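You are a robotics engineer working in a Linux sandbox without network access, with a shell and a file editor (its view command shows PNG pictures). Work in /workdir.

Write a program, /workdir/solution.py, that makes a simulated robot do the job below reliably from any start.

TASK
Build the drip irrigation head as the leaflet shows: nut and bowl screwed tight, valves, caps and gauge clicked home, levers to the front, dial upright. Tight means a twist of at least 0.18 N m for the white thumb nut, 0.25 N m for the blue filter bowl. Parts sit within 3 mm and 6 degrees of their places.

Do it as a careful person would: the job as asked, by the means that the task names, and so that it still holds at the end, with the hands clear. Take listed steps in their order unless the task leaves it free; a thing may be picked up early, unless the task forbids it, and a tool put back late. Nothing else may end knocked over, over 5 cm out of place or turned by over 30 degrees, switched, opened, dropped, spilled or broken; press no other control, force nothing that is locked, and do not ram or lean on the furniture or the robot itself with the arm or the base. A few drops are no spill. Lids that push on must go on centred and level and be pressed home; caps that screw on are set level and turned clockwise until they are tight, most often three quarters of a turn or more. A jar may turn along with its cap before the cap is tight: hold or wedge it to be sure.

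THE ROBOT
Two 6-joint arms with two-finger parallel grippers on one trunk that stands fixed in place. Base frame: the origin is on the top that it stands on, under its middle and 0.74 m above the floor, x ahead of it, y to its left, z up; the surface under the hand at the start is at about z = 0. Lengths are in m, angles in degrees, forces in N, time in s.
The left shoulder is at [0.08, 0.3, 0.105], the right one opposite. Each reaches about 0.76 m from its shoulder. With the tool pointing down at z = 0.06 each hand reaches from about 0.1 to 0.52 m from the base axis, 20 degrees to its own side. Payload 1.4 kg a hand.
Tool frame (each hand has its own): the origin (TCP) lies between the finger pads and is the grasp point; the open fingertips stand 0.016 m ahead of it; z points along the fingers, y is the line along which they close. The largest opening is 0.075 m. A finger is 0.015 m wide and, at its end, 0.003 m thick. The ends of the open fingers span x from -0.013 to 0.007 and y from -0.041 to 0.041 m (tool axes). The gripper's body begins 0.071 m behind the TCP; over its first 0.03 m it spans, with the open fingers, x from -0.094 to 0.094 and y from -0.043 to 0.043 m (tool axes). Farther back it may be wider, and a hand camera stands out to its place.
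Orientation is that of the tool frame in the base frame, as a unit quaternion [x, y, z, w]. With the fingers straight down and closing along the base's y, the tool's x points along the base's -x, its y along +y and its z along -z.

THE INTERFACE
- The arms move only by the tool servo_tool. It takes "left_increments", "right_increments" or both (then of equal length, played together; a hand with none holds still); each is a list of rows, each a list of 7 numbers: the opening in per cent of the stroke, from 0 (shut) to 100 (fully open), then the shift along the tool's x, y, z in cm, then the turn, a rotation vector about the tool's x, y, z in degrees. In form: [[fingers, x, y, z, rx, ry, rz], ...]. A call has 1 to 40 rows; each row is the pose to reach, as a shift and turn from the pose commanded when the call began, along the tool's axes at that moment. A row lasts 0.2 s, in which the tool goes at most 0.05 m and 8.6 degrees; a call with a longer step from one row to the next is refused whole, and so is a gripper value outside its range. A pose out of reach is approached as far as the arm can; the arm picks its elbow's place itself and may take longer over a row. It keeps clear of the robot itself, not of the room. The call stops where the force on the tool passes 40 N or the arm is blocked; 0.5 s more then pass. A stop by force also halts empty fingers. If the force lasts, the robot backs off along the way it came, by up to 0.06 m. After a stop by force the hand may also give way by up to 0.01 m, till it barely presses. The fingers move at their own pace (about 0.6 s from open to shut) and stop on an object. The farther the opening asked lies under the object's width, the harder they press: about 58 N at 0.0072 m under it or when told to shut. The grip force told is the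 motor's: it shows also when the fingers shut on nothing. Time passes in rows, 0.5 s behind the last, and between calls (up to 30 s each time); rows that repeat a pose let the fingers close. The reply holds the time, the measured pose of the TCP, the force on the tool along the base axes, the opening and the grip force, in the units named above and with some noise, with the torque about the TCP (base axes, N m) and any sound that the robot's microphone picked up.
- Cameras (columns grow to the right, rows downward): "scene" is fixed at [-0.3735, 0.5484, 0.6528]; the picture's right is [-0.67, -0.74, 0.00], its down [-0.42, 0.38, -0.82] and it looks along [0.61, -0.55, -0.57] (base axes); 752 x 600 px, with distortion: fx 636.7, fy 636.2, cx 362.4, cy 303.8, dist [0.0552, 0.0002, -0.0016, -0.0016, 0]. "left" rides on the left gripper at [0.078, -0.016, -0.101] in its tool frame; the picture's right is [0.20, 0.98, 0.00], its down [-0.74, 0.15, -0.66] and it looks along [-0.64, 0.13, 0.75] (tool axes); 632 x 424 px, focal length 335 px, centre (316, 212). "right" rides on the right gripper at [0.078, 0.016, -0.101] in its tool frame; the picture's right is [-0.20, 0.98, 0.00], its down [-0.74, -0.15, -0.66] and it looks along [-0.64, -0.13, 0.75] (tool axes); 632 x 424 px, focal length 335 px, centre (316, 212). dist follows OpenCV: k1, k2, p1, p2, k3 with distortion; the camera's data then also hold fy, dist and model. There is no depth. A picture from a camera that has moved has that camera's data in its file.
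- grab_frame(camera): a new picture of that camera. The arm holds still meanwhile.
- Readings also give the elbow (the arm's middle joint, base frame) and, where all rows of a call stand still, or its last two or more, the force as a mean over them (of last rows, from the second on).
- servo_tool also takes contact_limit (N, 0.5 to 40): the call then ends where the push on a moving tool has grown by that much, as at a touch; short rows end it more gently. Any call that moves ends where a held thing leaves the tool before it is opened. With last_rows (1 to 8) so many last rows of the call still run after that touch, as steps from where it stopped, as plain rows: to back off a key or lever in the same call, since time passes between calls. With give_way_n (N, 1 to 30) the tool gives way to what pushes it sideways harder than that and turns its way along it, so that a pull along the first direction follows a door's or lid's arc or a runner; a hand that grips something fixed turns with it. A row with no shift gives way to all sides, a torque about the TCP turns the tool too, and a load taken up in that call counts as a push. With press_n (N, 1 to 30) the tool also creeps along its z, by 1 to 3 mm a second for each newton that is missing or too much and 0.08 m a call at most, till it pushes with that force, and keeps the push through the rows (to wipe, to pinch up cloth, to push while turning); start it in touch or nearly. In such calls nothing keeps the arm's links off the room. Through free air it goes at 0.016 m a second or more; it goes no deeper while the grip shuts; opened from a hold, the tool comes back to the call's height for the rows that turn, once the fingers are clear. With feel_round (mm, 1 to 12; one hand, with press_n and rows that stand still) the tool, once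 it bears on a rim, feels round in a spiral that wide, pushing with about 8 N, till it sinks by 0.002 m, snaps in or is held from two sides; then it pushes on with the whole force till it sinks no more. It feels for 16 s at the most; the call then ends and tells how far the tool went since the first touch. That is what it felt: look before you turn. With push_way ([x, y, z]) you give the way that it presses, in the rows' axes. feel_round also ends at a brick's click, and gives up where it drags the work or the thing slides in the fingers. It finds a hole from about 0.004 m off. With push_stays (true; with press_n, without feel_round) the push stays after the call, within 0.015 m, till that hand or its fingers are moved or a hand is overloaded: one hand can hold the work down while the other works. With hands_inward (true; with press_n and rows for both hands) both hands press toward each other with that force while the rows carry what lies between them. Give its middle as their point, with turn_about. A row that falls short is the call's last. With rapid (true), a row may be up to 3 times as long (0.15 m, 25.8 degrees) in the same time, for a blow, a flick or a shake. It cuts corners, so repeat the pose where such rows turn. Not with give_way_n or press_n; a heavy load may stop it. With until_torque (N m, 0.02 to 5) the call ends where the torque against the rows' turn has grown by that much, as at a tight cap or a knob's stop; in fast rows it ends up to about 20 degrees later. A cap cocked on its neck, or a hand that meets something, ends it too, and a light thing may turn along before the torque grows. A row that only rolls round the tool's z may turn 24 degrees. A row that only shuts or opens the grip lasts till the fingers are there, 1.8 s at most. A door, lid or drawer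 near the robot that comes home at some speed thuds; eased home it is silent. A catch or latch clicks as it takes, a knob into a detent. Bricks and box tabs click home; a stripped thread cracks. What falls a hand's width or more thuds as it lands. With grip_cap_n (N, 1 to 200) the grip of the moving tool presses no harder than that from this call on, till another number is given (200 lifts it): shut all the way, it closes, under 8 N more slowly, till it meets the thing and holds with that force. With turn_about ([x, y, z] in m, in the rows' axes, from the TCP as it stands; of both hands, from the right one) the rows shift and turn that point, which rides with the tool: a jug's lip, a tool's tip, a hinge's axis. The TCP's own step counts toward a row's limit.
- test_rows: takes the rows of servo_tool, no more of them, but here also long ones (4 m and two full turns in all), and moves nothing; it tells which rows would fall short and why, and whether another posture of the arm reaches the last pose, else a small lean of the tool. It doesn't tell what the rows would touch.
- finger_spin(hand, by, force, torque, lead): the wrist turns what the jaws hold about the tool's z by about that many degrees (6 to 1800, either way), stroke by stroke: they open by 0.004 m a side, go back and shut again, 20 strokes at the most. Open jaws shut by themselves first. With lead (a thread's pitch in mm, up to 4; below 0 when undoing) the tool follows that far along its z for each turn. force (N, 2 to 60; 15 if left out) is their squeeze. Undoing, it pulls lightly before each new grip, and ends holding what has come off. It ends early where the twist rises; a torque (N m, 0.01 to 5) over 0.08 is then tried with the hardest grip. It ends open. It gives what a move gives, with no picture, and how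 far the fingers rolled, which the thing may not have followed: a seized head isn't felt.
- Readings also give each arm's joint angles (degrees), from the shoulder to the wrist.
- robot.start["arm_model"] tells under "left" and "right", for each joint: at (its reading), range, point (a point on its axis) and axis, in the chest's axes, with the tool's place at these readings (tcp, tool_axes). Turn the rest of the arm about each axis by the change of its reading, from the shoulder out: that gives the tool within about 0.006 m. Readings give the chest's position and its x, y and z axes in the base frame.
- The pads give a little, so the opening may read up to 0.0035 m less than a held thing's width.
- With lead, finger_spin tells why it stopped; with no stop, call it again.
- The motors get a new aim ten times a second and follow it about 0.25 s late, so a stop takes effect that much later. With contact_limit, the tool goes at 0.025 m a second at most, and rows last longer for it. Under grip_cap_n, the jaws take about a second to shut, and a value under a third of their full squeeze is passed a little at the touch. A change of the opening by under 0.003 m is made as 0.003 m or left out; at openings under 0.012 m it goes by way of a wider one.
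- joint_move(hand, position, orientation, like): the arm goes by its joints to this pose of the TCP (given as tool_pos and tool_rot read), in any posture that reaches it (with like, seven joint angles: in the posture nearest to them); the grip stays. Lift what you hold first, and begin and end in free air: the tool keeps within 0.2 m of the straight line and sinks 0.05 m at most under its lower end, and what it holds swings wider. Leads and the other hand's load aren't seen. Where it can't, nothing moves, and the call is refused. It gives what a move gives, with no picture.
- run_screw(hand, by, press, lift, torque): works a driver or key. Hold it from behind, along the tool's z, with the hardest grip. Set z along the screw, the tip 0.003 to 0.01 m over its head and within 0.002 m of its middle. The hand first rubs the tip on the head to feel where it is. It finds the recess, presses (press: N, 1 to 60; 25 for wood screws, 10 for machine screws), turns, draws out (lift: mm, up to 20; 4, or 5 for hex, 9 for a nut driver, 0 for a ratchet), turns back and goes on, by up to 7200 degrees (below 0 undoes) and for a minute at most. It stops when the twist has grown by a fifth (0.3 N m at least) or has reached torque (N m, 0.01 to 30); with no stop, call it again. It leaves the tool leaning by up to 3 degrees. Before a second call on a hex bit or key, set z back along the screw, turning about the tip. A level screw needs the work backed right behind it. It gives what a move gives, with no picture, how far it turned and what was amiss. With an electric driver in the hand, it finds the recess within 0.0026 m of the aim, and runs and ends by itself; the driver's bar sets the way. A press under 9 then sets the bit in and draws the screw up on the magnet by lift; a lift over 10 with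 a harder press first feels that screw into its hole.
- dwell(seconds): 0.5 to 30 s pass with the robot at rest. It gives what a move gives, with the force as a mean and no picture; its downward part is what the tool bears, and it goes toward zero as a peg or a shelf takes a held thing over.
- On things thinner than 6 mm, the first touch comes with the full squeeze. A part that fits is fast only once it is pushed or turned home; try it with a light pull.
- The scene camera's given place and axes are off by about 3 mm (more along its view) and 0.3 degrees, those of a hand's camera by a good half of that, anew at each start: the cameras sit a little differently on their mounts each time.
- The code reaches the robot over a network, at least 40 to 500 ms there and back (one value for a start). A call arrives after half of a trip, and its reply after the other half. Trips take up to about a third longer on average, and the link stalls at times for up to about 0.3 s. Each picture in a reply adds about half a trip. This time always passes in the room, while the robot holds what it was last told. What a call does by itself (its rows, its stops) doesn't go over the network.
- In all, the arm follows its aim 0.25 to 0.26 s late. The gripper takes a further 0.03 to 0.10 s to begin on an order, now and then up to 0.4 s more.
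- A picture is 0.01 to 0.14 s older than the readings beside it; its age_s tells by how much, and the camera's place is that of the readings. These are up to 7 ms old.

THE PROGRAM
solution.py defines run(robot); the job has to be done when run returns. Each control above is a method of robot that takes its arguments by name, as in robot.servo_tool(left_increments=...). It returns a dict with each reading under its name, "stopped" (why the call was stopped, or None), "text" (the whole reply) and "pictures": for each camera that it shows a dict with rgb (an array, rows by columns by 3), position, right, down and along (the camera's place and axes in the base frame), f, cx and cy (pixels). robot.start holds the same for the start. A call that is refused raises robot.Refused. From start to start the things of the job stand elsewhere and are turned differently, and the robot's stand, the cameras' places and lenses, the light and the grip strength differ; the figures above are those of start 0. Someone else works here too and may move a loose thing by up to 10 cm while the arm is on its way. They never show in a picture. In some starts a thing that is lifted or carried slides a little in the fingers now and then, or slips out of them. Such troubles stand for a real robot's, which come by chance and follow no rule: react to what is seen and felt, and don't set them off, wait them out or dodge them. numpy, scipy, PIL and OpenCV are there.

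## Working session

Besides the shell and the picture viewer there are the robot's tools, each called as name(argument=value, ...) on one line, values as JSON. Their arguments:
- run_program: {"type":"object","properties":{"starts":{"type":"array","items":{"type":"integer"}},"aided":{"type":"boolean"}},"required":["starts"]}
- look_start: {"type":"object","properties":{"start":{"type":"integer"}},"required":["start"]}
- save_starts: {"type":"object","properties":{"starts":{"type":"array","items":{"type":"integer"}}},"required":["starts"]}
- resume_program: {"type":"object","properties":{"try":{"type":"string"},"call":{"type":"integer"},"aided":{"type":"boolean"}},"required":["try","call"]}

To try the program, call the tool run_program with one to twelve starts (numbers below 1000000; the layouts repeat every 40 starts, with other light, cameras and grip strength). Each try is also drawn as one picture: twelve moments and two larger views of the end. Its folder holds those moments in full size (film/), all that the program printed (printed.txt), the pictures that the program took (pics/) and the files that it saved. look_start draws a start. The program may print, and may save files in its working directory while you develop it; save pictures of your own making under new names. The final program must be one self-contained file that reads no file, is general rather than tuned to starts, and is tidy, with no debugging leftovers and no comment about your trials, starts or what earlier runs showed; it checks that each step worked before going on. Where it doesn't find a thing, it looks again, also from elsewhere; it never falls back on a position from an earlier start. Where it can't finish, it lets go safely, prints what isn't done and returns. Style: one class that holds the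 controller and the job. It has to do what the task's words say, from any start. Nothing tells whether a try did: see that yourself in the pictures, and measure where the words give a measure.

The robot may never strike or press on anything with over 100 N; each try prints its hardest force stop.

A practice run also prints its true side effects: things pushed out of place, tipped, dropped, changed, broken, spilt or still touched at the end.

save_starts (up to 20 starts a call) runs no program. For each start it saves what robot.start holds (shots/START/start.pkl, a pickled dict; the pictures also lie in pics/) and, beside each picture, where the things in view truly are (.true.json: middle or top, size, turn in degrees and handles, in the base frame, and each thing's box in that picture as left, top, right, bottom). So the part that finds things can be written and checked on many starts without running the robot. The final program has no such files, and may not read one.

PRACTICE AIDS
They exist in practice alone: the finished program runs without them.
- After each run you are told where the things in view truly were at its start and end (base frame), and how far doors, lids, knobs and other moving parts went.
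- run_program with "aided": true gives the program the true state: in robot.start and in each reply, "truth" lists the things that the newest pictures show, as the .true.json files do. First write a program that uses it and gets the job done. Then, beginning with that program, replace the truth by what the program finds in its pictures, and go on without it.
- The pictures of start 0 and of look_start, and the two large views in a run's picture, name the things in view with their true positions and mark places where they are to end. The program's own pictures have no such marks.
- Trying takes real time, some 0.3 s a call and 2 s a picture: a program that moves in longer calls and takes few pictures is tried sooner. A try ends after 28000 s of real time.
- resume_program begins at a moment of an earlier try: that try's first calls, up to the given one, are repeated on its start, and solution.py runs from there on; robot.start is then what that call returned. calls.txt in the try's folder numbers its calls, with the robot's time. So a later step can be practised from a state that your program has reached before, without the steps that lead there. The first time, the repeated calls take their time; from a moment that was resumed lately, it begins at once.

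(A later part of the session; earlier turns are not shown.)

```bash
cd /workdir; ls src dev; wc -l src/*.py; cat src/00_head.py src/30_arm.py
```

```text
dev:
D1.pkl
D2.pkl
an1.py
an2.py
an3.py
ba.py
ba2.py
base0.py
brief.py
build.py
calls.py
crop.py
data.py
det.py
detpic.py
e10.py
e11.py
e12.py
e13.py
e2.py
e3.py
e4.py
e5.py
e6.py
e7.py
e8.py
e9.py
geo.py
items1.pkl
lib.py
logger.py
mk0.sh
moved.py
names.py
old_tail.txt
ov.py
plan_test.py
show.py
src_old
sum.py
t.py
util.py
x_common.py
x_dev.py
x_starts.py

src:
00_head.py
10_models.py
20_vision.py
25_find.py
26_parts.py
30_arm.py
40_job.py
50_plan.py
60_do.py
90_run.py
   102 src/00_head.py
   169 src/10_models.py
   278 src/20_vision.py
    73 src/25_find.py
   231 src/26_parts.py
   224 src/30_arm.py
   543 src/40_job.py
   143 src/50_plan.py
   412 src/60_do.py
     4 src/90_run.py
  2179 total
"""Builds the drip irrigation head of the leaflet with a two-armed robot."""
from types import SimpleNamespace

import cv2
import numpy as np
from scipy.spatial import ConvexHull
from scipy.spatial.transform import Rotation

MM = 0.001
DEG = np.pi / 180
X, Y, Z = np.eye(3)


# ---------------------------------------------------------------- poses

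def turn(vector):
    """Rotation matrix of a rotation vector."""
    return cv2.Rodrigues(np.asarray(vector, float))[0]


def about(axis, angle):
    """Rotation matrices about the axis of that number."""
    result = np.zeros(np.shape(angle) + (3, 3))
    i, j = (axis + 1) % 3, (axis + 2) % 3
    result[..., axis, axis] = 1
    result[..., i, i] = result[..., j, j] = np.cos(angle)
    result[..., j, i] = np.sin(angle)
    result[..., i, j] = -result[..., j, i]
    return result


def turn_vector(matrix):
    return Rotation.from_matrix(matrix.reshape(-1, 3, 3)).as_rotvec().reshape(matrix.shape[:-1])


def pose(position=(0, 0, 0), axes=np.eye(3)):
    result = np.zeros(np.broadcast_shapes(np.shape(position)[:-1], np.shape(axes)[:-2]) + (4, 4))
    result[..., :3, :3], result[..., :3, 3], result[..., 3, 3] = axes, position, 1
    return result


def inverse(p):
    back = np.swapaxes(p[..., :3, :3], -1, -2)
    return pose(-(back @ p[..., :3, 3:])[..., 0], back)


def apply(p, points):
    if p.ndim == 2:
        return np.asarray(points) @ p[:3, :3].T + p[:3, 3]
    return np.asarray(points) @ np.swapaxes(p[..., :3, :3], -1, -2) + p[..., None, :3, 3]


def shifted(p, shift):
    return pose(p[..., :3, 3] + shift, p[..., :3, :3])


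def nudged(p, twist):
    """The pose shifted by twist[:3] and turned about its origin by twist[3:] (base axes)."""
    return pose(p[:3, 3] + twist[:3], turn(twist[3:]) @ p[:3, :3])


def twist_between(start, end):
    turned = turn_vector(end[..., :3, :3] @ np.swapaxes(start[..., :3, :3], -1, -2))
    return np.concatenate([end[..., :3, 3] - start[..., :3, 3], turned], -1)


def motion(pivot, twist):
    """The change of frame that a twist about the pivot makes."""
    return nudged(pose(pivot), twist) @ pose(-np.asarray(pivot))


def length(v):
    return np.linalg.norm(v, axis=-1)


def unit(v):
    v = np.asarray(v, float)
    return v / (length(v)[..., None] + 1e-12)


def angle_between(a, b):
    return np.arctan2(length(np.cross(a, b)), (np.asarray(a) * b).sum(-1))


def wrap(angle, period=2 * np.pi):
    return (angle + period / 2) % period - period / 2


def heading(angle):
    return about(2, angle)[..., 0]


def spread(*sigmas):
    return np.diag(np.square(np.concatenate([np.atleast_1d(s) for s in sigmas]).astype(float)))


def spread_at(covariance, frame, point):
    """A twist's covariance, given about a frame's origin in its axes, as it is about the point in base axes."""
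    change = np.kron(np.eye(2), frame[:3, :3])
    change[:3, 3:] = np.cross(frame[:3, :3], point - frame[:3, 3], axis=0)
    return change @ covariance @ change.T



# ---------------------------------------------------------------- the arms

JOINT_AXES = (2, 1, 1, 1, 0, 2)
LINKS = np.array([[20, 0, 0], [0, 0, 264], [-60, 0, 245], [0, 0, 74], [0, 0, 0], [44, 0, 166.3]]) * MM
LOWEST = np.array([-120, -80, 14, -87, -85, -117]) * DEG
HIGHEST = np.array([120, 110, 172, 87, 85, 117]) * DEG
STIFFNESS = np.array([80, 80, 80, 10, 10, 10.0])
FRICTION = np.array([0.35, 0.9, 0.85, 0.65, 0.6, 0.55]) * DEG
RUN_UP = np.array([0.6, 1.0, 1.0, 1.0, 0.8, 0.8]) * DEG
BACKLASH = 0.15 * DEG
FLEX = 0.27 * MM
STROKE = 0.075
PADS = np.array([0, 0, 8]) * MM
FINGERTIP_BALLS = 18
SPINS = np.arange(0, 360, 15) * DEG
SEEK = np.vstack([np.zeros((2, 3)), 0.002 * heading(np.arange(5) * 144 * DEG)])
UNITS = np.r_[[MM] * 3, [DEG] * 3]  # dev

# How far the truth may lie from the readings: the joints' zeros, sag, play and scale, then the places of
# the arm's foot and of its camera. What they leave unexplained changes from posture to posture.
ERROR_SPREAD = np.r_[np.array([1.2, 1.5, 1.5, 2.5, 2.5, 3]) * DEG, np.array([0.01, 0.1, 0.1, 0.4, 0.4, 0.4]) * DEG,
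                     np.full(6, 0.15 * DEG), np.full(6, 0.002), np.array([8, 8, 4]) * MM, np.array([0.7, 0.7, 1]) * DEG,
                     np.full(3, 1.7 * MM), np.full(3, 0.2 * DEG)]
UNEXPLAINED = spread([0.5 * MM] * 3, [0.12 * DEG] * 3)


def forward(base, q):
    """Tool poses for the joint angles, with a point on each joint's axis and its direction."""
    point, axes, points, ways = np.broadcast_to(base, q.shape[:-1] + (3,)), np.eye(3), [], []
    for joint, axis in enumerate(JOINT_AXES):
        axes = axes @ about(axis, q[..., joint])
        points.append(point)
        ways.append(axes[..., axis])
        point = point + axes @ LINKS[joint]
    return pose(point, axes), np.stack(points, -2), np.stack(ways, -2)


def backward(base, tool):
    """Joint angles for tool poses, elbow up. A pose out of reach gives a stretched arm."""
    axes = tool[..., :3, :3]
    wrist = tool[..., :3, 3] - axes @ LINKS[5] - base
    yaw = np.arctan2(wrist[..., 1], wrist[..., 0])
    local = about(2, -yaw) @ axes
    pitch = np.arctan2(local[..., 0, 2], local[..., 2, 2]) % (2 * np.pi)
    out = length(wrist[..., :2]) - LINKS[0, 0] - LINKS[3, 2] * np.sin(pitch)
    up = wrist[..., 2] - LINKS[3, 2] * np.cos(pitch)
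    upper, fore = length(LINKS[1:3])
    bend = np.arccos(np.clip((out ** 2 + up ** 2 - upper ** 2 - fore ** 2) / (2 * upper * fore), -1, 1))
    shoulder = np.arctan2(out, up) - np.arctan2(fore * np.sin(bend), upper + fore * np.cos(bend))
    elbow = bend - np.arctan2(LINKS[2, 0], LINKS[2, 2])
    return np.stack([yaw, shoulder, elbow, pitch - shoulder - elbow, -np.arcsin(np.clip(local[..., 1, 2], -1, 1)),
                     np.arctan2(local[..., 1, 0], local[..., 1, 1])], -1)


def jacobian(base, q, pivot=None):
    """Twist about the pivot, or about the tool, that a turn of each joint makes."""
    tool, points, ways = forward(base, q)
    pivot = tool[..., :3, 3] if pivot is None else pivot
    return np.swapaxes(np.concatenate([np.cross(ways, pivot[..., None, :] - points), ways], -1), -1, -2)


def raised(q, angle):
    """The posture with the shoulder turned up by that angle."""
    return np.clip(q - angle * np.eye(6)[1], LOWEST, HIGHEST)


def parked_posture(arm, swing=55 * DEG):
    return np.array([swing * arm.side, -20 * DEG, 100 * DEG, 70 * DEG, 0, 0])


def room_in_joints(q):
    """Angle that is left to the nearest end of a joint's range."""
    return np.minimum(q - LOWEST, HIGHEST - q).min(-1) - np.maximum(35 * DEG - q[..., 2], 0)


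def error_causes(q, play):
    """What each joint's error grows with: nothing, its load, its last way of turning and its angle."""
    tool, points, ways = forward(np.zeros(3), q)
    centres = np.stack([points[..., 1, :], points[..., 1:3, :].mean(-2), points[..., 2:4, :].mean(-2),
                        points[..., 3, :], points[..., 4, :], points[..., 5, :] + 0.07 * tool[..., :3, 2]], -2)
    masses = np.array([0, 1.5, 1.0, 0.45, 0.4, 0.7])[:, None]
    beyond = np.cumsum((masses * centres)[..., ::-1, :], -2)[..., ::-1, :] - np.cumsum(masses[::-1], 0)[::-1] * points
    load = (np.cross(beyond, -9.81 * Z) * ways).sum(-1)
    return np.stack([np.ones_like(q), load, play + 0 * q, q - np.array([0, 30, 90, 50, 0, 0]) * DEG], -2)


def true_angles(errors, q, play):
    return q + (errors[:24].reshape(4, 6) * error_causes(q, play)).sum(-2)


def camera_model(arm, q, play, pivot):
    """Camera poses by the arm's error model, and the twist about the pivot that each error adds."""
    angles = true_angles(arm.errors, q, play)
    tool = motion(arm.base, arm.errors[24:30]) @ forward(arm.base, angles)[0]
    camera = tool @ nudged(arm.mount, arm.errors[30:])
    by_joint = jacobian(arm.base, angles, pivot)[..., None, :] * error_causes(q, play)[..., None, :, :]
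    slopes = [by_joint.reshape(q.shape[:-1] + (6, 24))]
    for origin, axes in ((arm.base, np.eye(3) + 0 * tool[..., :3, :3]), (camera[..., :3, 3], tool[..., :3, :3])):
        swing = np.cross(axes, (pivot - origin)[..., None], axis=-2)
        slopes += [np.concatenate([axes, 0 * axes], -2), np.concatenate([swing, axes], -2)]
    return camera, np.concatenate(slopes, -1)


def calibrate(arm):
    """Fits the arm's error model to all that its camera has seen of the fixtures."""
    q, play, pivot, guess, information, pull = (np.array(column) for column in zip(*arm.sightings))
    blur = np.linalg.inv(np.eye(6) + information @ UNEXPLAINED)
    weight, prior = blur @ information, np.diag(ERROR_SPREAD ** -2.0)
    for _ in range(3):
        camera, slopes = camera_model(arm, q, play, pivot)
        drift = twist_between(pose(pivot), camera @ inverse(guess) @ pose(pivot))
        left = pull - np.einsum("nij,nj->ni", information, drift)
        force = np.einsum("nij,nj->ni", blur, left)
        strain = np.einsum("ni,nij,nj->n", force, np.linalg.pinv(weight, 1e-9), force)
        trust = 1 / (1 + strain / 30) if len(q) > 3 else np.ones(len(q))
        trust[-1] = max(trust[-1], 0.3)
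        arm.doubt = np.linalg.inv(prior + np.einsum("n,nia,nij,njb->ab", trust, slopes, weight, slopes, optimize=True))
        step = arm.doubt @ (np.einsum("n,nia,ni->a", trust, slopes, force) - prior @ arm.errors)
        arm.errors = arm.errors + step
    rest = np.linalg.solve(information[-1] + np.linalg.inv(UNEXPLAINED), left[-1] - information[-1] @ slopes[-1] @ step)
    arm.local = SimpleNamespace(q=q[-1], pivot=pivot[-1], twist=rest)


def hand_balls(gap, side):
    """Balls (x, y, z and radius, in the tool frame) that cover the fingers, the gripper and its camera."""
    finger = [(x, y, z, r) for z, y, r, xs in ((12.5, 1.5, 1.5, (-5, 0, 5.5)), (5, 2, 2.5, (-10, -3, 4.5)),
                                              (-4, 3, 3.5, (-17, -7, 3.5)), (-18, 4.5, 5, (-26, -12, 2)),
                                              (-34, 7.5, 8, (-36, -18, -1)), (-52, 11, 11.5, (-48, -26, -4)))
              for x in xs]
    balls = [(x, sign * (y + gap / 2 / MM), z, r) for x, y, z, r in finger for sign in (-1, 1)]
    balls += [(x, y, -82, 16) for x in (-79, -47, -14) for y in (-28, 0, 28)]
    balls += [(-44, 0, z, 36) for z in (-110, -140)]
    balls += [(80, -16 * side, -104, 21), (48, -11 * side, -108, 12), (20, -6 * side, -108, 12)]
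    return np.array(balls) * MM


def link_balls(points):
    """Centres and radii of balls that cover the arm from its upper link to its wrist."""
    shares = ((1, 0.7, 42), (2, 0, 52), (2, 0.33, 45), (2, 0.66, 40), (3, 0, 46), (4, 0, 58))
    centres = [points[..., k, :] + share * (points[..., k + 1, :] - points[..., k, :]) for k, share, _ in shares]
    return np.stack(centres, -2), np.array([radius for _, _, radius in shares]) * MM


def hull_planes(points):
    planes = ConvexHull(np.array(points) * MM).equations
    return planes[np.unique(planes.round(4), axis=0, return_index=True)[1]]


def hand_screens(tool, gap):
    """The fingers and their carriage as convex sets of planes: what they hide from the hand's camera."""
    levels = ((17.5, (-8, 9), 4.5), (-12, (-31, 9), 9), (-55, (-62, 9), 26), (-72, (-62, 9), 28))
    screens = [hull_planes([(x, y, z) for x in (-95, 8) for y in (-75, 75) for z in (-61, -92)])]
    for sign in (-1, 1):
        for section in (levels[:2], levels[1:]):
            screens.append(hull_planes([(x, sign * (gap / 2 / MM + y), z)
                                        for z, xs, thick in section for x in xs for y in (-1.5, thick)]))
    return [planes @ inverse(tool) for planes in screens]


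def load_balls(kind, grasp):
    heights = np.arange(0.003, kind.height, 0.015)
    radius = kind.shape["half"][:, :2].max()
    return np.c_[apply(grasp, np.outer(heights, Z)), np.full(len(heights), max(radius, 0.014))]


def grasps_of(kind):
    """Tool poses in the part's frame, by their turn about its axis and their tilt, and what speaks against each.

    The fingers close across the part's axis, or on the ends of a short part. The ring is taken by its wall,
    with either finger inside.
    """
    if kind is RING:
        sides = pose([[0, 0.026, -0.0133], [0, -0.026, -0.0133]])
        return pose(0.004 * Z, about(2, SPINS) @ about(1, np.pi))[:, None] @ sides, np.zeros((len(SPINS), 2))
    spin, tilt = lattice(SPINS, np.arange(-175, 181, 5) * DEG).T
    beyond = 0.0015 + 0.006 * np.abs(np.cos(tilt)) + 0.007 * np.abs(np.sin(tilt))
    height = np.where(np.cos(tilt) >= 0, np.maximum(kind.grip, kind.free[0] + beyond),
                      np.minimum(kind.grip, kind.free[1] - beyond))
    tools = pose(np.outer(height, Z), about(2, spin) @ about(1, np.pi - tilt)) @ pose(-PADS)
    balls = hand_balls(kind.width + 0.008, 0)
    room = distance_to(kind.shape, apply(tools, balls[:, :3]).reshape(-1, 3)).reshape(len(tools), -1) - balls[:, 3]
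    costs = np.where(room.min(1) > 0, 2 * np.maximum(1 - room.min(1) / 0.003, 0), np.inf)
    costs += 1.5 * kind.lever * (1 - np.cos(spin))
    tools, costs = tools.reshape(len(SPINS), -1, 4, 4), costs.reshape(len(SPINS), -1)
    if kind.height > 0.04:
        return tools, costs
    endwise = pose(kind.middle, about(2, SPINS)[:, None] @ about(0, np.array([-90, 90]) * DEG)) @ pose(-PADS)
    return np.concatenate([tools, endwise], 1), np.c_[costs, np.full((len(SPINS), 2), 3.0)]


def span_of(kind, grasp):
    """How thick the part is between the fingers."""
    return kind.height if abs(grasp[2, 1]) > 0.7 and kind is not RING else kind.width


def opening_for(kind, grasp):
    return 0.022 if kind is RING else min(span_of(kind, grasp) + 0.014, STROKE)


def centred(kind, held):
    """A part's pose in the tool frame once the closing fingers have lined it up."""
    if kind is RING:
        return shifted(held, (np.sign(held[1, 3]) * 0.0265 - held[1, 3]) * Y)
    axis = held[:3, 2]
    endwise = abs(axis[1]) > 0.7
    aligned = unit(axis * ([0, 1, 0] if endwise else [1, 0, 1]))
    pinched = held[:3, 3] + axis * (kind.height / 2 if endwise else (PADS - held[:3, 3]) @ axis)
    return motion(pinched, np.r_[-pinched[1] * Y, np.cross(axis, aligned)]) @ held


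def drawn_back(tool):
    """The tool's pose a hand's width up and back, from where its camera sees the place that it was at."""
    return shifted(tool, 0.02 * Z + 0.038 * unit(Z - tool[:3, 2]))


def make_place(kind, p, rims=(), final=False, pushed=False):
    """Where a part can rest, with the heights of the rims that it passes on its way there and the turns it may not have."""
    fits = np.array([lowest_point(placed(kind.shape, p @ pose(axes=about(2, spin)))) > -0.002 for spin in SPINS])
    if final and kind.turns:
        fits = np.arange(len(SPINS)) % (len(SPINS) // kind.turns) == 0
    return SimpleNamespace(kind=kind, pose=p, rims=list(rims), final=final, pushed=pushed, barred=np.where(fits, 0, np.inf),
                           rise=max([0.02] + [rim + 0.008 - p[2, 3] for rim in rims]))
```

```bash
cd /workdir; cat src/40_job.py
```

```text
# ---------------------------------------------------------------- the controller and the job

class Trouble(Exception):
    """A step that did not work."""


class Assembler:
    """Drives both arms, keeps a picture of the bench and works through the leaflet."""

    def __init__(self, robot):
        self.robot = robot
        self.random = np.random.default_rng(1)
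        self.arms = [self.make_arm("left", 1), self.make_arm("right", -1)]
        self.bench = None
        self.leaflet = joined()
        self.seats = []
        self.parts = []
        self.grasps = {kind.name: grasps_of(kind) for kind in KINDS}
        self.busy = self.arms[0]
        self.last_seen = None
        self.trying = None
        self.failed = []
        self.snaps = 0
        self.read(robot.start)
        for arm in self.arms:
            arm.aim = arm.q.copy()

    # ------------------------------------------------------------ readings and the arms' true places

    def make_arm(self, name, side):
        start = self.robot.start
        shoulder = np.array(start["arm_model"][name]["point"])
        base = np.array(start["chest position"]) + np.r_[shoulder[0, :2], shoulder[1, 2]]
        tool = pose(start[name + "_tool_pos"], Rotation.from_quat(start[name + "_tool_rot"]).as_matrix())
        view = make_view(start["pictures"][name])
        view.screens = hand_screens(tool, STROKE)
        view.window = cv2.erode(np.uint8(~hidden_by(view, joined())), np.ones((41, 41)), borderValue=0)
        return SimpleNamespace(
            name=name, side=side, base=base, mount=inverse(tool) @ view.pose, first_view=view,
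            errors=np.zeros(len(ERROR_SPREAD)), doubt=spread(ERROR_SPREAD), sightings=[], local=None,
            q=None, aim=None, lags=np.outer([-1, 1], FRICTION), way=np.zeros(6), play=np.zeros(6),
            gap=STROKE, opening=STROKE, load=None)

    def read(self, reply):
        """Takes in the readings; the tool's pose refines the coarser joint angles."""
        weights = np.r_[[1 / (0.1 * MM)] * 3, [1 / (0.06 * DEG)] * 3]
        for arm in self.arms:
            angles = np.delete(reply[arm.name + "_joint angles"], 2) - np.array([0, 0, 0, 0, 90, 0])
            q = angles * DEG * [-arm.side, 1, 1, 1, -arm.side, -arm.side]
            tool = pose(reply[arm.name + "_tool_pos"], Rotation.from_quat(reply[arm.name + "_tool_rot"]).as_matrix())
            slopes = weights[:, None] * jacobian(arm.base, q)
            miss = weights * twist_between(forward(arm.base, q)[0], tool)
            q = q + np.linalg.solve(slopes.T @ slopes + np.eye(6) / (0.035 * DEG) ** 2, slopes.T @ miss)
            if arm.q is not None:
                arm.play = np.clip(arm.play + (q - arm.q) / BACKLASH, -1, 1)
            arm.q, arm.gap = q, reply[arm.name + "_finger_gap"]
            arm.force = np.array(reply[arm.name + "_ft_force"])  # dev
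            arm.push, arm.twist = reply[arm.name + "_ft_force"][2], reply[arm.name + "_wrist_torque"][2]
        self.snaps += "snap" in str(reply.get("heard"))
        self.truth = reply.get("truth")  # dev
        return reply

    def versus(self, kind, p):  # dev
        return versus(self, kind, p)  # dev
  # dev
    @staticmethod
    def correction(arm, q):
        """The change of frame from the plain model to the truth, with what the last picture has added."""
        stand = motion(arm.base, arm.errors[24:30])
        if arm.local is None:
            return stand
        away = length((np.reshape(q, (-1, 6))[0] - arm.local.q) * [1.5, 1.5, 1.5, 1, 1, 1])
        return motion(arm.local.pivot, arm.local.twist * np.exp(-(away / 0.9) ** 2)) @ stand

    def tool_of(self, arm, q=None):
        """Where the tool truly is, now or at those joint readings."""
        q = arm.q if q is None else q
        return self.correction(arm, q) @ forward(arm.base, true_angles(arm.errors, q, arm.play))[0]

    def angles_for(self, arm, tools):
        """The joint readings at which the tool truly is at those poses."""
        q = backward(arm.base, tools)
        for _ in range(2):
            plain = backward(arm.base, inverse(self.correction(arm, q)) @ tools)
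            q = plain - (true_angles(arm.errors, q, arm.play) - q)
        return q

    # ------------------------------------------------------------ room to move

    def other(self, arm):
        return self.arms[arm is self.arms[0]]

    def frame(self):
        """The robot's mast and the feet of its arms."""
        stands = [motion(arm.base, arm.errors[24:30]) for arm in self.arms]
        feet = [apply(stand, arm.base * [1, 1, 0]) * [1, 1, 0] for stand, arm in zip(stands, self.arms)]
        middle = np.mean(feet, 0) - self.arms[0].base * X
        return joined(placed(MAST, pose(middle)), *[placed(ARM_FOOT, pose(foot)) for foot in feet])

    @staticmethod
    def arm_solids(arm, q):
        """The arm's links and then its hand."""
        stand = motion(arm.base, arm.errors[24:30])
        tool, points, _ = forward(arm.base, true_angles(arm.errors, q, arm.play))
        links = [beam(points[k] - 0.04 * unit(points[k + 1] - points[k]),
                      points[k + 1] + 0.04 * unit(points[k + 1] - points[k]), radius)
                 for k, radius in ((1, 52), (2, 60), (3, 62))]
        return placed(joined(*links, placed(HAND, tool)), stand)

    def fixed_solids(self):
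        fitted = [placed(part.kind.shape, part.pose) for part in self.parts if part.fitted]
        return joined(placed(FIXTURES, self.bench), *fitted)

    def loose_parts(self, kind=None):
        return [part for part in self.parts if not part.fitted and (kind is None or part.kind is kind)]

    def loose_solids(self, but=None):
        return joined(*[placed(part.kind.shape, part.pose) for part in self.loose_parts() if part is not but])

    def obstacles(self, arm, but=None, parked=False):
        """All that the arm has to keep clear of, with the other arm where it is or as it is when parked."""
        other = self.other(arm)
        things = joined() if self.bench is None else joined(self.fixed_solids(), self.loose_solids(but), self.leaflet)
        return joined(things, self.frame(), self.arm_solids(other, parked_posture(other) if parked else other.q))

    def rooms(self, arm, q, solids, gap=None, load=None, floor=0.0):
        """Distance from each ball of the arm, in each of the postures, to the solids, the bench and itself."""
        q = np.reshape(q, (-1, 6))
        tools, points, _ = forward(arm.base, true_angles(arm.errors, q, arm.play))
        stand = motion(arm.base, arm.errors[24:30])
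        hand = hand_balls(arm.gap if gap is None else gap, arm.side)
        hand = hand if load is None else np.vstack([hand, load])
        links, link_radii = link_balls(apply(stand, points))
        centres = np.concatenate([apply(stand @ tools, hand[:, :3]), links], 1)
        room = distance_to(solids, centres.reshape(-1, 3)).reshape(centres.shape[:2])
        room = np.minimum(room, centres[..., 2] - floor)
        near, points = centres[:, :len(hand)], apply(stand, points)
        upper, offset = (points[:, 2] - points[:, 1])[:, None], near - points[:, None, 1]
        along = np.clip((offset * upper).sum(-1, keepdims=True) / LINKS[1, 2] ** 2, 0, 1)
        own = length(offset - along * upper) - np.where(hand[:, 0] > 0.015, 0.046, 0.06)
        foot = placed(FOOT_GUARD, stand @ pose(arm.base * [1, 1, 0]))
        own = np.minimum(own, distance_to(foot, near.reshape(-1, 3)).reshape(own.shape))
        room[:, :len(hand)] = np.minimum(room[:, :len(hand)], own)
        return room - np.r_[hand[:, 3], link_radii]

    def route(self, arm, goal):
        """Postures that lead to the goal through free air."""
        solids = self.obstacles(arm)
        load = None if arm.load is None else load_balls(arm.load.kind, arm.load.grasp)
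        gap = max(arm.gap, arm.opening)
        ends = np.array([arm.q, goal])
        end_room = self.rooms(arm, ends, solids, gap, load, 0.03).min(1)
        end_points = forward(arm.base, ends)[0][:, :3, 3]

        def shortfall(path):
            corners = np.array([arm.q] + path)
            steps = np.concatenate([np.linspace(a, b, 2 + int(np.abs(b - a).max() / (2.5 * DEG)))
                                    for a, b in zip(corners, corners[1:])])
            away = length(forward(arm.base, steps)[0][:, None, :3, 3] - end_points)
            wanted = np.minimum((end_room - 0.002 + 0.2 * away).min(1), 0.025)
            return (wanted - self.rooms(arm, steps, solids, gap, load, 0.03).min(1)).max()

        paths = [[goal]] + [[raised(arm.q, a * DEG), raised(goal, b * DEG), goal] for a, b in
                            ((8, 8), (18, 18), (8, 25), (25, 8), (30, 30), (45, 45))]
        for _ in range(40):
            vias = [raised(q, self.random.uniform(0, 45) * DEG) + self.random.normal(0, 15 * DEG, 6) for q in ends]
            paths.append([*np.clip(vias, LOWEST, HIGHEST), goal])
        least = np.inf, None
        for path in paths:
            missing = shortfall(path)
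            if missing <= 0:
                return path
            least = min(least, (missing, path), key=lambda pair: pair[0])
        if least[0] > 0.01:
            raise Trouble("there is no free way for the %s arm" % arm.name)
        return least[1]

    # ------------------------------------------------------------ moving

    def order(self, control, **arguments):
        try:
            return self.read(getattr(self.robot, control)(**arguments))
        except self.robot.Refused as refusal:
            raise Trouble("the robot refused a move (%s)" % refusal) from refusal

    def drive(self, arm, aims, pace=1.0, hold=1, **options):
        """Plays joint aims as rows of the tool, and returns the last reply."""
        steps, last = [], arm.aim
        for aim in np.clip(aims, LOWEST - 0.8 * DEG, HIGHEST + 0.8 * DEG):
            tools = forward(arm.base, np.linspace(last, aim, 9))[0]
            twists = twist_between(tools[:-1], tools[1:])
            rows = 8 * max(length(twists[:, :3]).max() / 0.044, length(twists[:, 3:]).max() / (8 * DEG))
            steps += list(np.linspace(last, aim, 2 + int(rows / pace))[1:])
            last = aim
        steps += [last] * hold
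        for first in range(0, len(steps), 40):
            chunk = np.array(steps[first:first + 40])
            moves = inverse(forward(arm.base, arm.aim)[0]) @ forward(arm.base, chunk)[0]
            rows = np.c_[np.full(len(chunk), 100 * arm.opening / STROKE), moves[:, :3, 3] * 100,
                         turn_vector(moves[:, :3, :3]) / DEG]
            reply = self.order("servo_tool", **{arm.name + "_increments": rows.tolist()}, **options)
            arm.aim = chunk[-1]
            self.robot.note("aim", arm=arm.name, aim=arm.aim, q=arm.q, way=arm.way)  # dev
            if reply["stopped"] or reply.get("heard"): print("    !", reply["t"], reply["stopped"], reply.get("heard"), arm.force)  # dev
            if reply["stopped"]:
                arm.aim, arm.way = arm.q.copy(), np.zeros(6)
            if arm.load is not None and arm.gap < 0.4 * arm.load.gap:
                name, arm.load, self.last_seen = arm.load.kind.name, None, self.tool_of(arm)[:3, 3] * [1, 1, 0]
                raise Trouble("the %s slipped out of the fingers" % name)
            if reply["stopped"]:
                break
            if "out of reach" in reply["text"]:
                self.resume_control(arm)
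                raise Trouble("the %s arm fell short" % arm.name)
        return reply

    def follow(self, arm, path, pace=1.0, hold=1, touching=False, **options):
        """Goes through the postures, leading each joint by as much as its friction holds it back."""
        aims, start, last, lead, turned_at = [], arm.q, arm.q, arm.aim - arm.q, arm.q
        for q in path:
            moving = np.abs(q - last) > 0.03 * DEG
            way = np.where(moving, np.sign(q - last), arm.way)
            turned_at = np.where(way != arm.way, last, turned_at)
            new_lead = np.where(moving, np.where(way > 0, arm.lags[1], arm.lags[0]), lead)
            if np.abs(q - last).max() < 15 * DEG and np.abs(new_lead - lead).max() > 0.4 * DEG:
                aims.append(last + new_lead)
            aims.append(q + new_lead)
            last, lead, arm.way = q, new_lead, way
        reply = self.drive(arm, aims, pace, hold, **options)
        moved = (arm.q - turned_at) * arm.way
        arm.play = np.where(moved > 2 * BACKLASH, arm.way, arm.play)
        if not touching and not reply["stopped"]:
            lag = np.clip((arm.aim - arm.q) * arm.way, 0.2 * FRICTION, 2.6 * FRICTION) * arm.way
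            running = moved > np.where(turned_at == start, 0.25, 3) * DEG
            for row, sign in enumerate((-1, 1)):
                learnt = (arm.way == sign) & (running | (np.abs(lag) > np.abs(arm.lags[row])))
                arm.lags[row] = np.where(learnt, lag, arm.lags[row])
        return reply

    def travel(self, arm, goal, opening=None):
        """Goes to that posture through free air. Fingers that are to open wider are first drawn clear."""
        if opening is not None:
            gaps = np.arange(opening, arm.gap, -0.004)
            if any(self.rooms(arm, arm.q, self.obstacles(arm), gap).min() < 0.004 for gap in gaps):
                self.draw_back(arm)
            arm.opening = opening
        reply = self.follow(arm, self.route(arm, goal), hold=2)
        if reply["stopped"] or np.abs(arm.q - goal).max() > 6 * DEG:
            raise Trouble("the %s arm was held up on its way" % arm.name)

    def line_to(self, arm, goal, point, start=None):
        """Postures that take the tool's point straight to where the goal has it."""
        start = (self.tool_of(arm) if start is None else start) @ pose(point)
        twist = twist_between(start, goal @ pose(point))
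        count = 1 + int(max(length(twist[:3]) / 0.012, length(twist[3:]) / (4 * DEG)))
        return [self.leaning(arm, nudged(start, twist * (k + 1) / count) @ pose(-point), point) for k in range(count)]

    def glide(self, arm, goal, point=PADS, pace=0.35, touching=False):
        reply = self.follow(arm, self.line_to(arm, goal, point), pace, 2, touching)
        if reply["stopped"] and not touching:
            raise Trouble("the %s hand ran into something" % arm.name)

    def with_elbow_still(self, arm, q, point, place):
        """The posture near q that has the tool's point at that place.

        A joint at rest sticks and then jumps. With the elbow still, these jumps don't throw the tool aside.
        """
        q = q.copy()
        for _ in range(3):
            now = apply(self.tool_of(arm, q), point)
            q[[0, 1, 3]] += np.linalg.solve(jacobian(arm.base, q, now)[:3, [0, 1, 3]], place - now)
        return q

    def approach(self, arm, goal, point, height, within):
        """Brings the tool's point that high over its place at the goal, all joints taking a short run-up."""
        place = apply(goal, point) + height * Z
        q = self.with_elbow_still(arm, self.angles_for(arm, goal), point, place)
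< truncated lines 280-294 >
...point, place, within):
        """Moves the tool's point sideways over the place, by the two joints that run smoothly enough for that."""
        for _ in range(4):
            now = apply(self.tool_of(arm), point)
            self.robot.note("miss", miss=place - now)  # dev
            if length((place - now)[:2]) < within:
                return
            step = np.zeros(6)
            step[[0, 3]] = np.linalg.lstsq(jacobian(arm.base, arm.q, now)[:2, [0, 3]], (place - now)[:2], rcond=None)[0]
            step = np.clip(step, -1.2 * DEG, 1.2 * DEG)
            turned = (np.abs(step) > 0.06 * DEG) & (np.sign(step) != arm.way)
            arm.way = np.where(turned, np.sign(step), arm.way)
            lead = np.where(turned, 0.8 * np.where(step > 0, arm.lags[1], arm.lags[0]), arm.aim - arm.q)
            self.drive(arm, [arm.q + step + lead], hold=2)
        self.robot.note("miss", miss=place - apply(self.tool_of(arm), point))  # dev

    def press(self, arm, rest, point, force):
        """Leads the joints beyond the aim rest by as much as pushes the tool's point down with that force."""
        lead = jacobian(arm.base, arm.q, apply(self.tool_of(arm), point))[:3].T @ (-force * Z) / STIFFNESS
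        return self.drive(arm, [rest + lead], 0.25, hold=2)

    def relax(self, arm, hold=1):
        """Takes all push off the tool."""
        self.drive(arm, [arm.q], hold=hold)
        arm.way = np.zeros(6)

    def leaning(self, arm, tool, point):
        """Joint readings that bring the point where that pose has it, with the tool leaning if it has to."""
        pivot = apply(tool, point)
        axis = np.cross(unit((pivot - arm.base) * [1, 1, 0]), Z)
        q = self.angles_for(arm, np.array([motion(pivot, np.r_[0, 0, 0, lean * DEG * axis]) @ tool
                                           for lean in range(0, 40, 2)]))
        return q[np.argmax(np.minimum(room_in_joints(q), 1.5 * DEG))]

    def set_fingers(self, arm, opening, rows=2, **options):
        arm.opening = float(np.clip(opening, 0, STROKE))
        return self.drive(arm, [arm.aim], hold=rows - 1, **options)

    def resume_control(self, arm):
        """Makes the arm's aim known again, after the robot has moved it in a way of its own."""
        goal = np.clip(arm.q, LOWEST, HIGHEST)
        tool = forward(arm.base, goal)[0]
        self.order("joint_move", hand=arm.name, position=tool[:3, 3].tolist(),
                   orientation=Rotation.from_matrix(tool[:3, :3]).as_quat().tolist())
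        arm.aim, arm.way = goal, np.zeros(6)

    # ------------------------------------------------------------ looking

    def aim_view(self, arm, view, camera):
        view.pose = camera
        view.screens = hand_screens(camera @ inverse(nudged(arm.mount, arm.errors[30:])), arm.gap)

    def look(self, arm):
        """A picture by the hand's camera, whose place is found from the fixtures that it shows."""
        reply = self.robot.grab_frame(camera=arm.name)
        self.truth = reply.get("truth")  # dev
        view = make_view(reply["pictures"][arm.name])
        arm.q = backward(arm.base, view.pose @ inverse(arm.mount))
        guess = self.tool_of(arm) @ nudged(arm.mount, arm.errors[30:])
        pivot = guess[:3, 3] + 0.15 * guess[:3, 2]
        slopes = camera_model(arm, arm.q, arm.play, pivot)[1]
        doubt = 2 * (slopes @ arm.doubt @ slopes.T + UNEXPLAINED)
        self.aim_view(arm, view, guess)
        shape = placed(self.fixed_solids(), pose(-pivot))
        view.robot = joined(self.frame(), self.arm_solids(arm, arm.q)[:1], self.arm_solids(self.other(arm), self.other(arm).q))
        others = joined(self.loose_solids(), view.robot, self.leaflet)
        if arm.load is not None:
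            others = joined(others, placed(arm.load.kind.shape, self.tool_of(arm) @ arm.load.grasp))
        reach = 2.5 * view.f * (np.sqrt(np.trace(doubt[3:, 3:])) + np.sqrt(np.trace(doubt[:3, :3])) / 0.25) / 2
        reach = int(np.clip(reach, 6, 66))
        fits = []
        for roll in (0, -3.5, 3.5) if reach > 30 else (0,):
            start = pose(pivot, turn(roll * DEG * guess[:3, 2]))
            fit = fit_model(view, shape, start, doubt, others, reach, (10, 6, 4, 2.5, 2) if reach > 12 else (4, 2.5, 2))
            fits.append((fit, start))
        fit, start = max(fits, key=lambda pair: pair[0].score)
        view.anchored = fit.score > 0.42 and fit.count > 60 and fit.surprise < 6
        if view.anchored:
            pull = -(fit.information + np.linalg.inv(doubt)) @ fit.drift
            arm.sightings.append((arm.q, arm.play, pivot, pose(pivot) @ inverse(start) @ guess, fit.information, pull))
            calibrate(arm)
            self.aim_view(arm, view, self.tool_of(arm) @ nudged(arm.mount, arm.errors[30:]))
        if not view.anchored or fit.surprise > 3.5: print("    look", arm.name, "score %.2f n %d reach %d surprise %.1f" % (fit.score, fit.count, reach, fit.surprise), "moved", (twist_between(pose(pivot), view.pose @ inverse(guess) @ pose(pivot)) / np.r_[[MM] * 3, [DEG] * 3]).round(1))  # dev
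        self.robot.note("look", robot=view.robot, leaflet=self.leaflet, arm=arm.name, camera=view.pose, q=arm.q, play=arm.play, gap=arm.gap, bench=self.bench, tool=self.tool_of(arm), score=fit.score, anchored=view.anchored, sighting=arm.sightings[-1] if view.anchored else None, load=None if arm.load is None else (arm.load.kind.name, arm.load.grasp), parts=[(p.kind.name, p.pose, p.fitted) for p in self.parts])  # dev
        return view

    def viewpoints(self, arm, points):
        """Postures high over the bench, and which of the points the camera sees well from each."""
        q = self.random.uniform(np.array([-115, -35, 45, 35, -35, -110]) * DEG,
                                np.array([115, 45, 125, 86, 35, 110]) * DEG, (12000, 6))
        tools = forward(arm.base, q)[0]
        cameras = tools @ arm.mount
        keep = (tools[:, 2, 3] > 0.2) & (cameras[:, 2, 3] < 0.42) & (cameras[:, 2, 2] < -0.45)
        keep &= (arm.side * tools[:, 1, 3] > -0.05) & (np.abs(tools[:, 1, 3] - self.bench[1, 3]) < 0.7)
        q, cameras = q[keep], cameras[keep]
        keep = self.rooms(arm, q, self.obstacles(arm, parked=True), STROKE).min(1) > 0.03
        q, cameras = q[keep], cameras[keep]
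        local = apply(inverse(cameras), points)
        view = arm.first_view
        seen = sample(view.window, project(view, apply(view.pose, local))) > 0
        return q, seen & (length(local) < 0.48) & (cameras[:, None, 2, 3] > 0.58 * length(local))

    def visit(self, arm, q):
        """Looks from that posture, with open fingers and the other arm out of the way."""
        self.take_over(arm)
        self.travel(arm, q, STROKE)
        return self.look(arm)

    def take_over(self, arm):
        """Leaves the bench to this arm."""
        self.busy, other = arm, self.other(arm)
        if np.abs(other.q - parked_posture(other)).max() > 5 * DEG:
            self.travel(other, parked_posture(other))

    # ------------------------------------------------------------ getting its bearings

    def scene_view(self, reply):
        view = make_view(reply["pictures"]["scene"])
        view.robot = joined(self.frame(), *[self.arm_solids(arm, arm.q) for arm in self.arms])
        return view

    def find_bench(self):
        """Finds the manifold, with the rack and the ring's stand, and the leaflet in the scene camera's pictures."""
        views = [self.scene_view(self.robot.start)]
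        for arm in self.arms:
            self.follow(arm, [raised(arm.q, 15 * DEG)])
        seeds = [pose([0.26, y, 0]) for y in np.arange(-0.35, 0.36, 0.14)]
        doubt = spread([0.01, 0.01, 0.002], [0.3 * DEG, 0.3 * DEG, 2 * DEG])
        for swing in (55, 5, 95, 30):
            for arm in self.arms:
                self.travel(arm, parked_posture(arm, swing * DEG))
            views.append(self.scene_view(self.robot.grab_frame(camera="scene")))
            fits = [search_bench(view, FIXTURES, seeds, (0.12, 0.08), view.robot, doubt) for view in views[-2:]]
            fit = max(fits, key=lambda fit: fit.score * min(fit.count, 300))
            bench = pose(fit.pose[:3, 3] * [1, 1, 0], about(2, turn_vector(fit.pose[:3, :3])[2]))
            place, sure = find_leaflet(views, [hidden_by(view, view.robot) for view in views], fit.pose)
            print("bench %.2f %d leaflet %.2f" % (fit.score, fit.count, sure), place[:2, 3], turn_vector(place[:3, :3])[2] / DEG)  # dev
            if fit.score > 0.5 and fit.count > 150:
                self.bench, self.leaflet = bench, placed(LEAFLET, bench @ inverse(fit.pose) @ place)
                if sure > 0.15:
                    break
        if self.bench is None:
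            raise Trouble("the manifold was not found")
        self.robot.note("bench", bench=self.bench, leaflet=bench @ inverse(fit.pose) @ place, sure=sure)  # dev

    def find_errors(self, arm):
        """Looks at the fixtures from postures that lie far apart, which shows the arm's errors."""
        self.take_over(arm)
        marks = apply(self.bench, np.vstack([lattice([0], np.arange(-0.2, 0.31, 0.04), [0.03]), RACK_HOLES]))
        q, seen = self.viewpoints(arm, marks)
        apart = np.full(len(q), 1.3)
        for attempt in range(12):
            if len(arm.sightings) == 4:
                return
            if attempt in (4, 8) and len(arm.sightings) < 2:
                arm.errors, arm.doubt, arm.sightings, arm.local = 0 * arm.errors, spread(ERROR_SPREAD), [], None
            best = np.argmax(np.minimum(seen.sum(1), 9) / 9 + 0.5 * apart - 0.1 * length(q - arm.q))
            apart = np.minimum(apart, length(q - q[best]))
            self.visit(arm, q[best])
        if len(arm.sightings) < 2:
            raise Trouble("the %s hand's camera does not make out the manifold" % arm.name)

    # ------------------------------------------------------------ finding the parts

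    def search(self, found, near=None, looks=24):
        """Looks over the bench from ever new places, at first near the point given, until found() holds."""
        if found():
            return True
        spans = [np.arange(low, high, 0.025) for low, high in BENCH_TOP.T]
        points = apply(self.bench, lattice(*spans, [0.015]))
        points = points[distance_to(joined(self.leaflet, self.frame()), points) > 0.01]
        middle, span = (self.bench[:3, 3], 0.45) if near is None else (near, 0.12)
        worth = np.exp(-(length(points - middle) / span) ** 2) + 0.01
        options = [(arm, *self.viewpoints(arm, points)) for arm in self.arms]
        for _ in range(looks):
            merits = [seen @ worth / (3 + length(q - arm.q) + 2 * (arm is not self.busy)) for arm, q, seen in options]
            side = int(merits[1].max(initial=0) > merits[0].max(initial=0))
            (arm, q, seen), best = options[side], merits[side].argmax()
            view = self.visit(arm, q[best])
            self.take_stock(view)
            worth[seen[best]] *= np.where(in_sight(view, points[seen[best]], joined(view.robot, self.fixed_solids())),
                                          0.03, 0.5)
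            seen[best] = False
            if found():
                return True
        return False

    def stations(self, kind):
        """Poses off the bare bench at which a part of that kind may stand, and those that such parts were seen at."""
        stands = [RING_STAND] if kind is RING else RACK_HOLES if kind.racked else []
        seats = [seat.loose for seat in self.seats if not seat.done][:1]
        return ([self.bench @ pose(stand) for stand in stands] + [part.pose for part in self.loose_parts(kind)]
                + [place.pose for place in seats if place.kind is kind])

    def note_part(self, view, part, fit):
        """Takes over what the fit says of a part; a turn that the view doesn't show stays as it was."""
        same = part.kind is fit.kind and angle_between(part.pose[:3, 2], fit.pose[:3, 2]) < 15 * DEG
        turned = read_turn(view, fit.kind, fit.pose)
        part.turn_known = turned is not None or same and part.turn_known
        part.pose = turned if turned is not None else turned_like(fit.pose, part.pose) if same else fit.pose
        part.kind, part.quality = fit.kind, fit.quality

    def take_stock(self, view, near=None):
        """Brings the list of loose parts up to date with the view, all over or only round the point near."""
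        def wanted(point):
            return near is None or length((point - near)[:2]) < 0.11

        def overlap(one, other):
            return distance_to(placed(one.kind.shape, one.pose), apply(other.pose, other.kind.middle[None]))[0] < 0.004

        known, unknown = self.fixed_solids(), joined(view.robot, self.leaflet)
        weigh_colours(view, self.bench, known, unknown)
        others, expected = joined(known, unknown), []
        for part in self.loose_parts():
            shape = placed(part.kind.shape, part.pose)
            outline = silhouette(view, shape, joined(others, self.loose_solids(but=part)))
            if outline.share > 0.45 and outline.whole > 0.65 and wanted(part.pose[:3, 3]):
                expected.append((part, bare_share(view, outline)))
            elif outline.whole > 0:
                mark_explained(view, shape)
        kinds = [kind for kind in KINDS if any(seat.kind is kind and not seat.done for seat in self.seats)]
        confirmed = []
        for fit in find_parts(view, kinds, self.stations, others, wanted):
            part = next((part for part in self.loose_parts() if overlap(part, fit) or overlap(fit, part)), None)
            if part is None:
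                part = SimpleNamespace(kind=None, pose=fit.pose, fitted=False, quality=0.0, turn_known=False)
                self.parts.append(part)
            if fit.quality * (1 if part.kind is fit.kind else 0.75) > part.quality:
                self.note_part(view, part, fit)
            confirmed.append(part)
        for part, bare in expected:
            if any(part is other for other in confirmed):
                continue
            fit = judge(view, part.kind, part.pose, joined(others, self.loose_solids(but=part)))
            if fit.score > 0.55 and fit.cover > 0.1:
                if fit.quality > part.quality:
                    self.note_part(view, part, fit)
            elif length(part.pose[:3, 3] - view.pose[:3, 3]) < 0.55:
                part.quality *= 0.6
                if bare > 0.6 or part.quality < 0.3:
                    self.forget(part)

    def forget(self, part):
        self.parts = [other for other in self.parts if other is not part]
        self.last_seen = part.pose[:3, 3] * [1, 1, 0]

    def all_found(self):
        """Whether a part has been seen well for each seat that is still empty."""
        return all(sum(part.quality > 0.9 for part in self.loose_parts(kind))
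                   >= sum(seat.kind is kind and not seat.done for seat in self.seats) for kind in KINDS)
```

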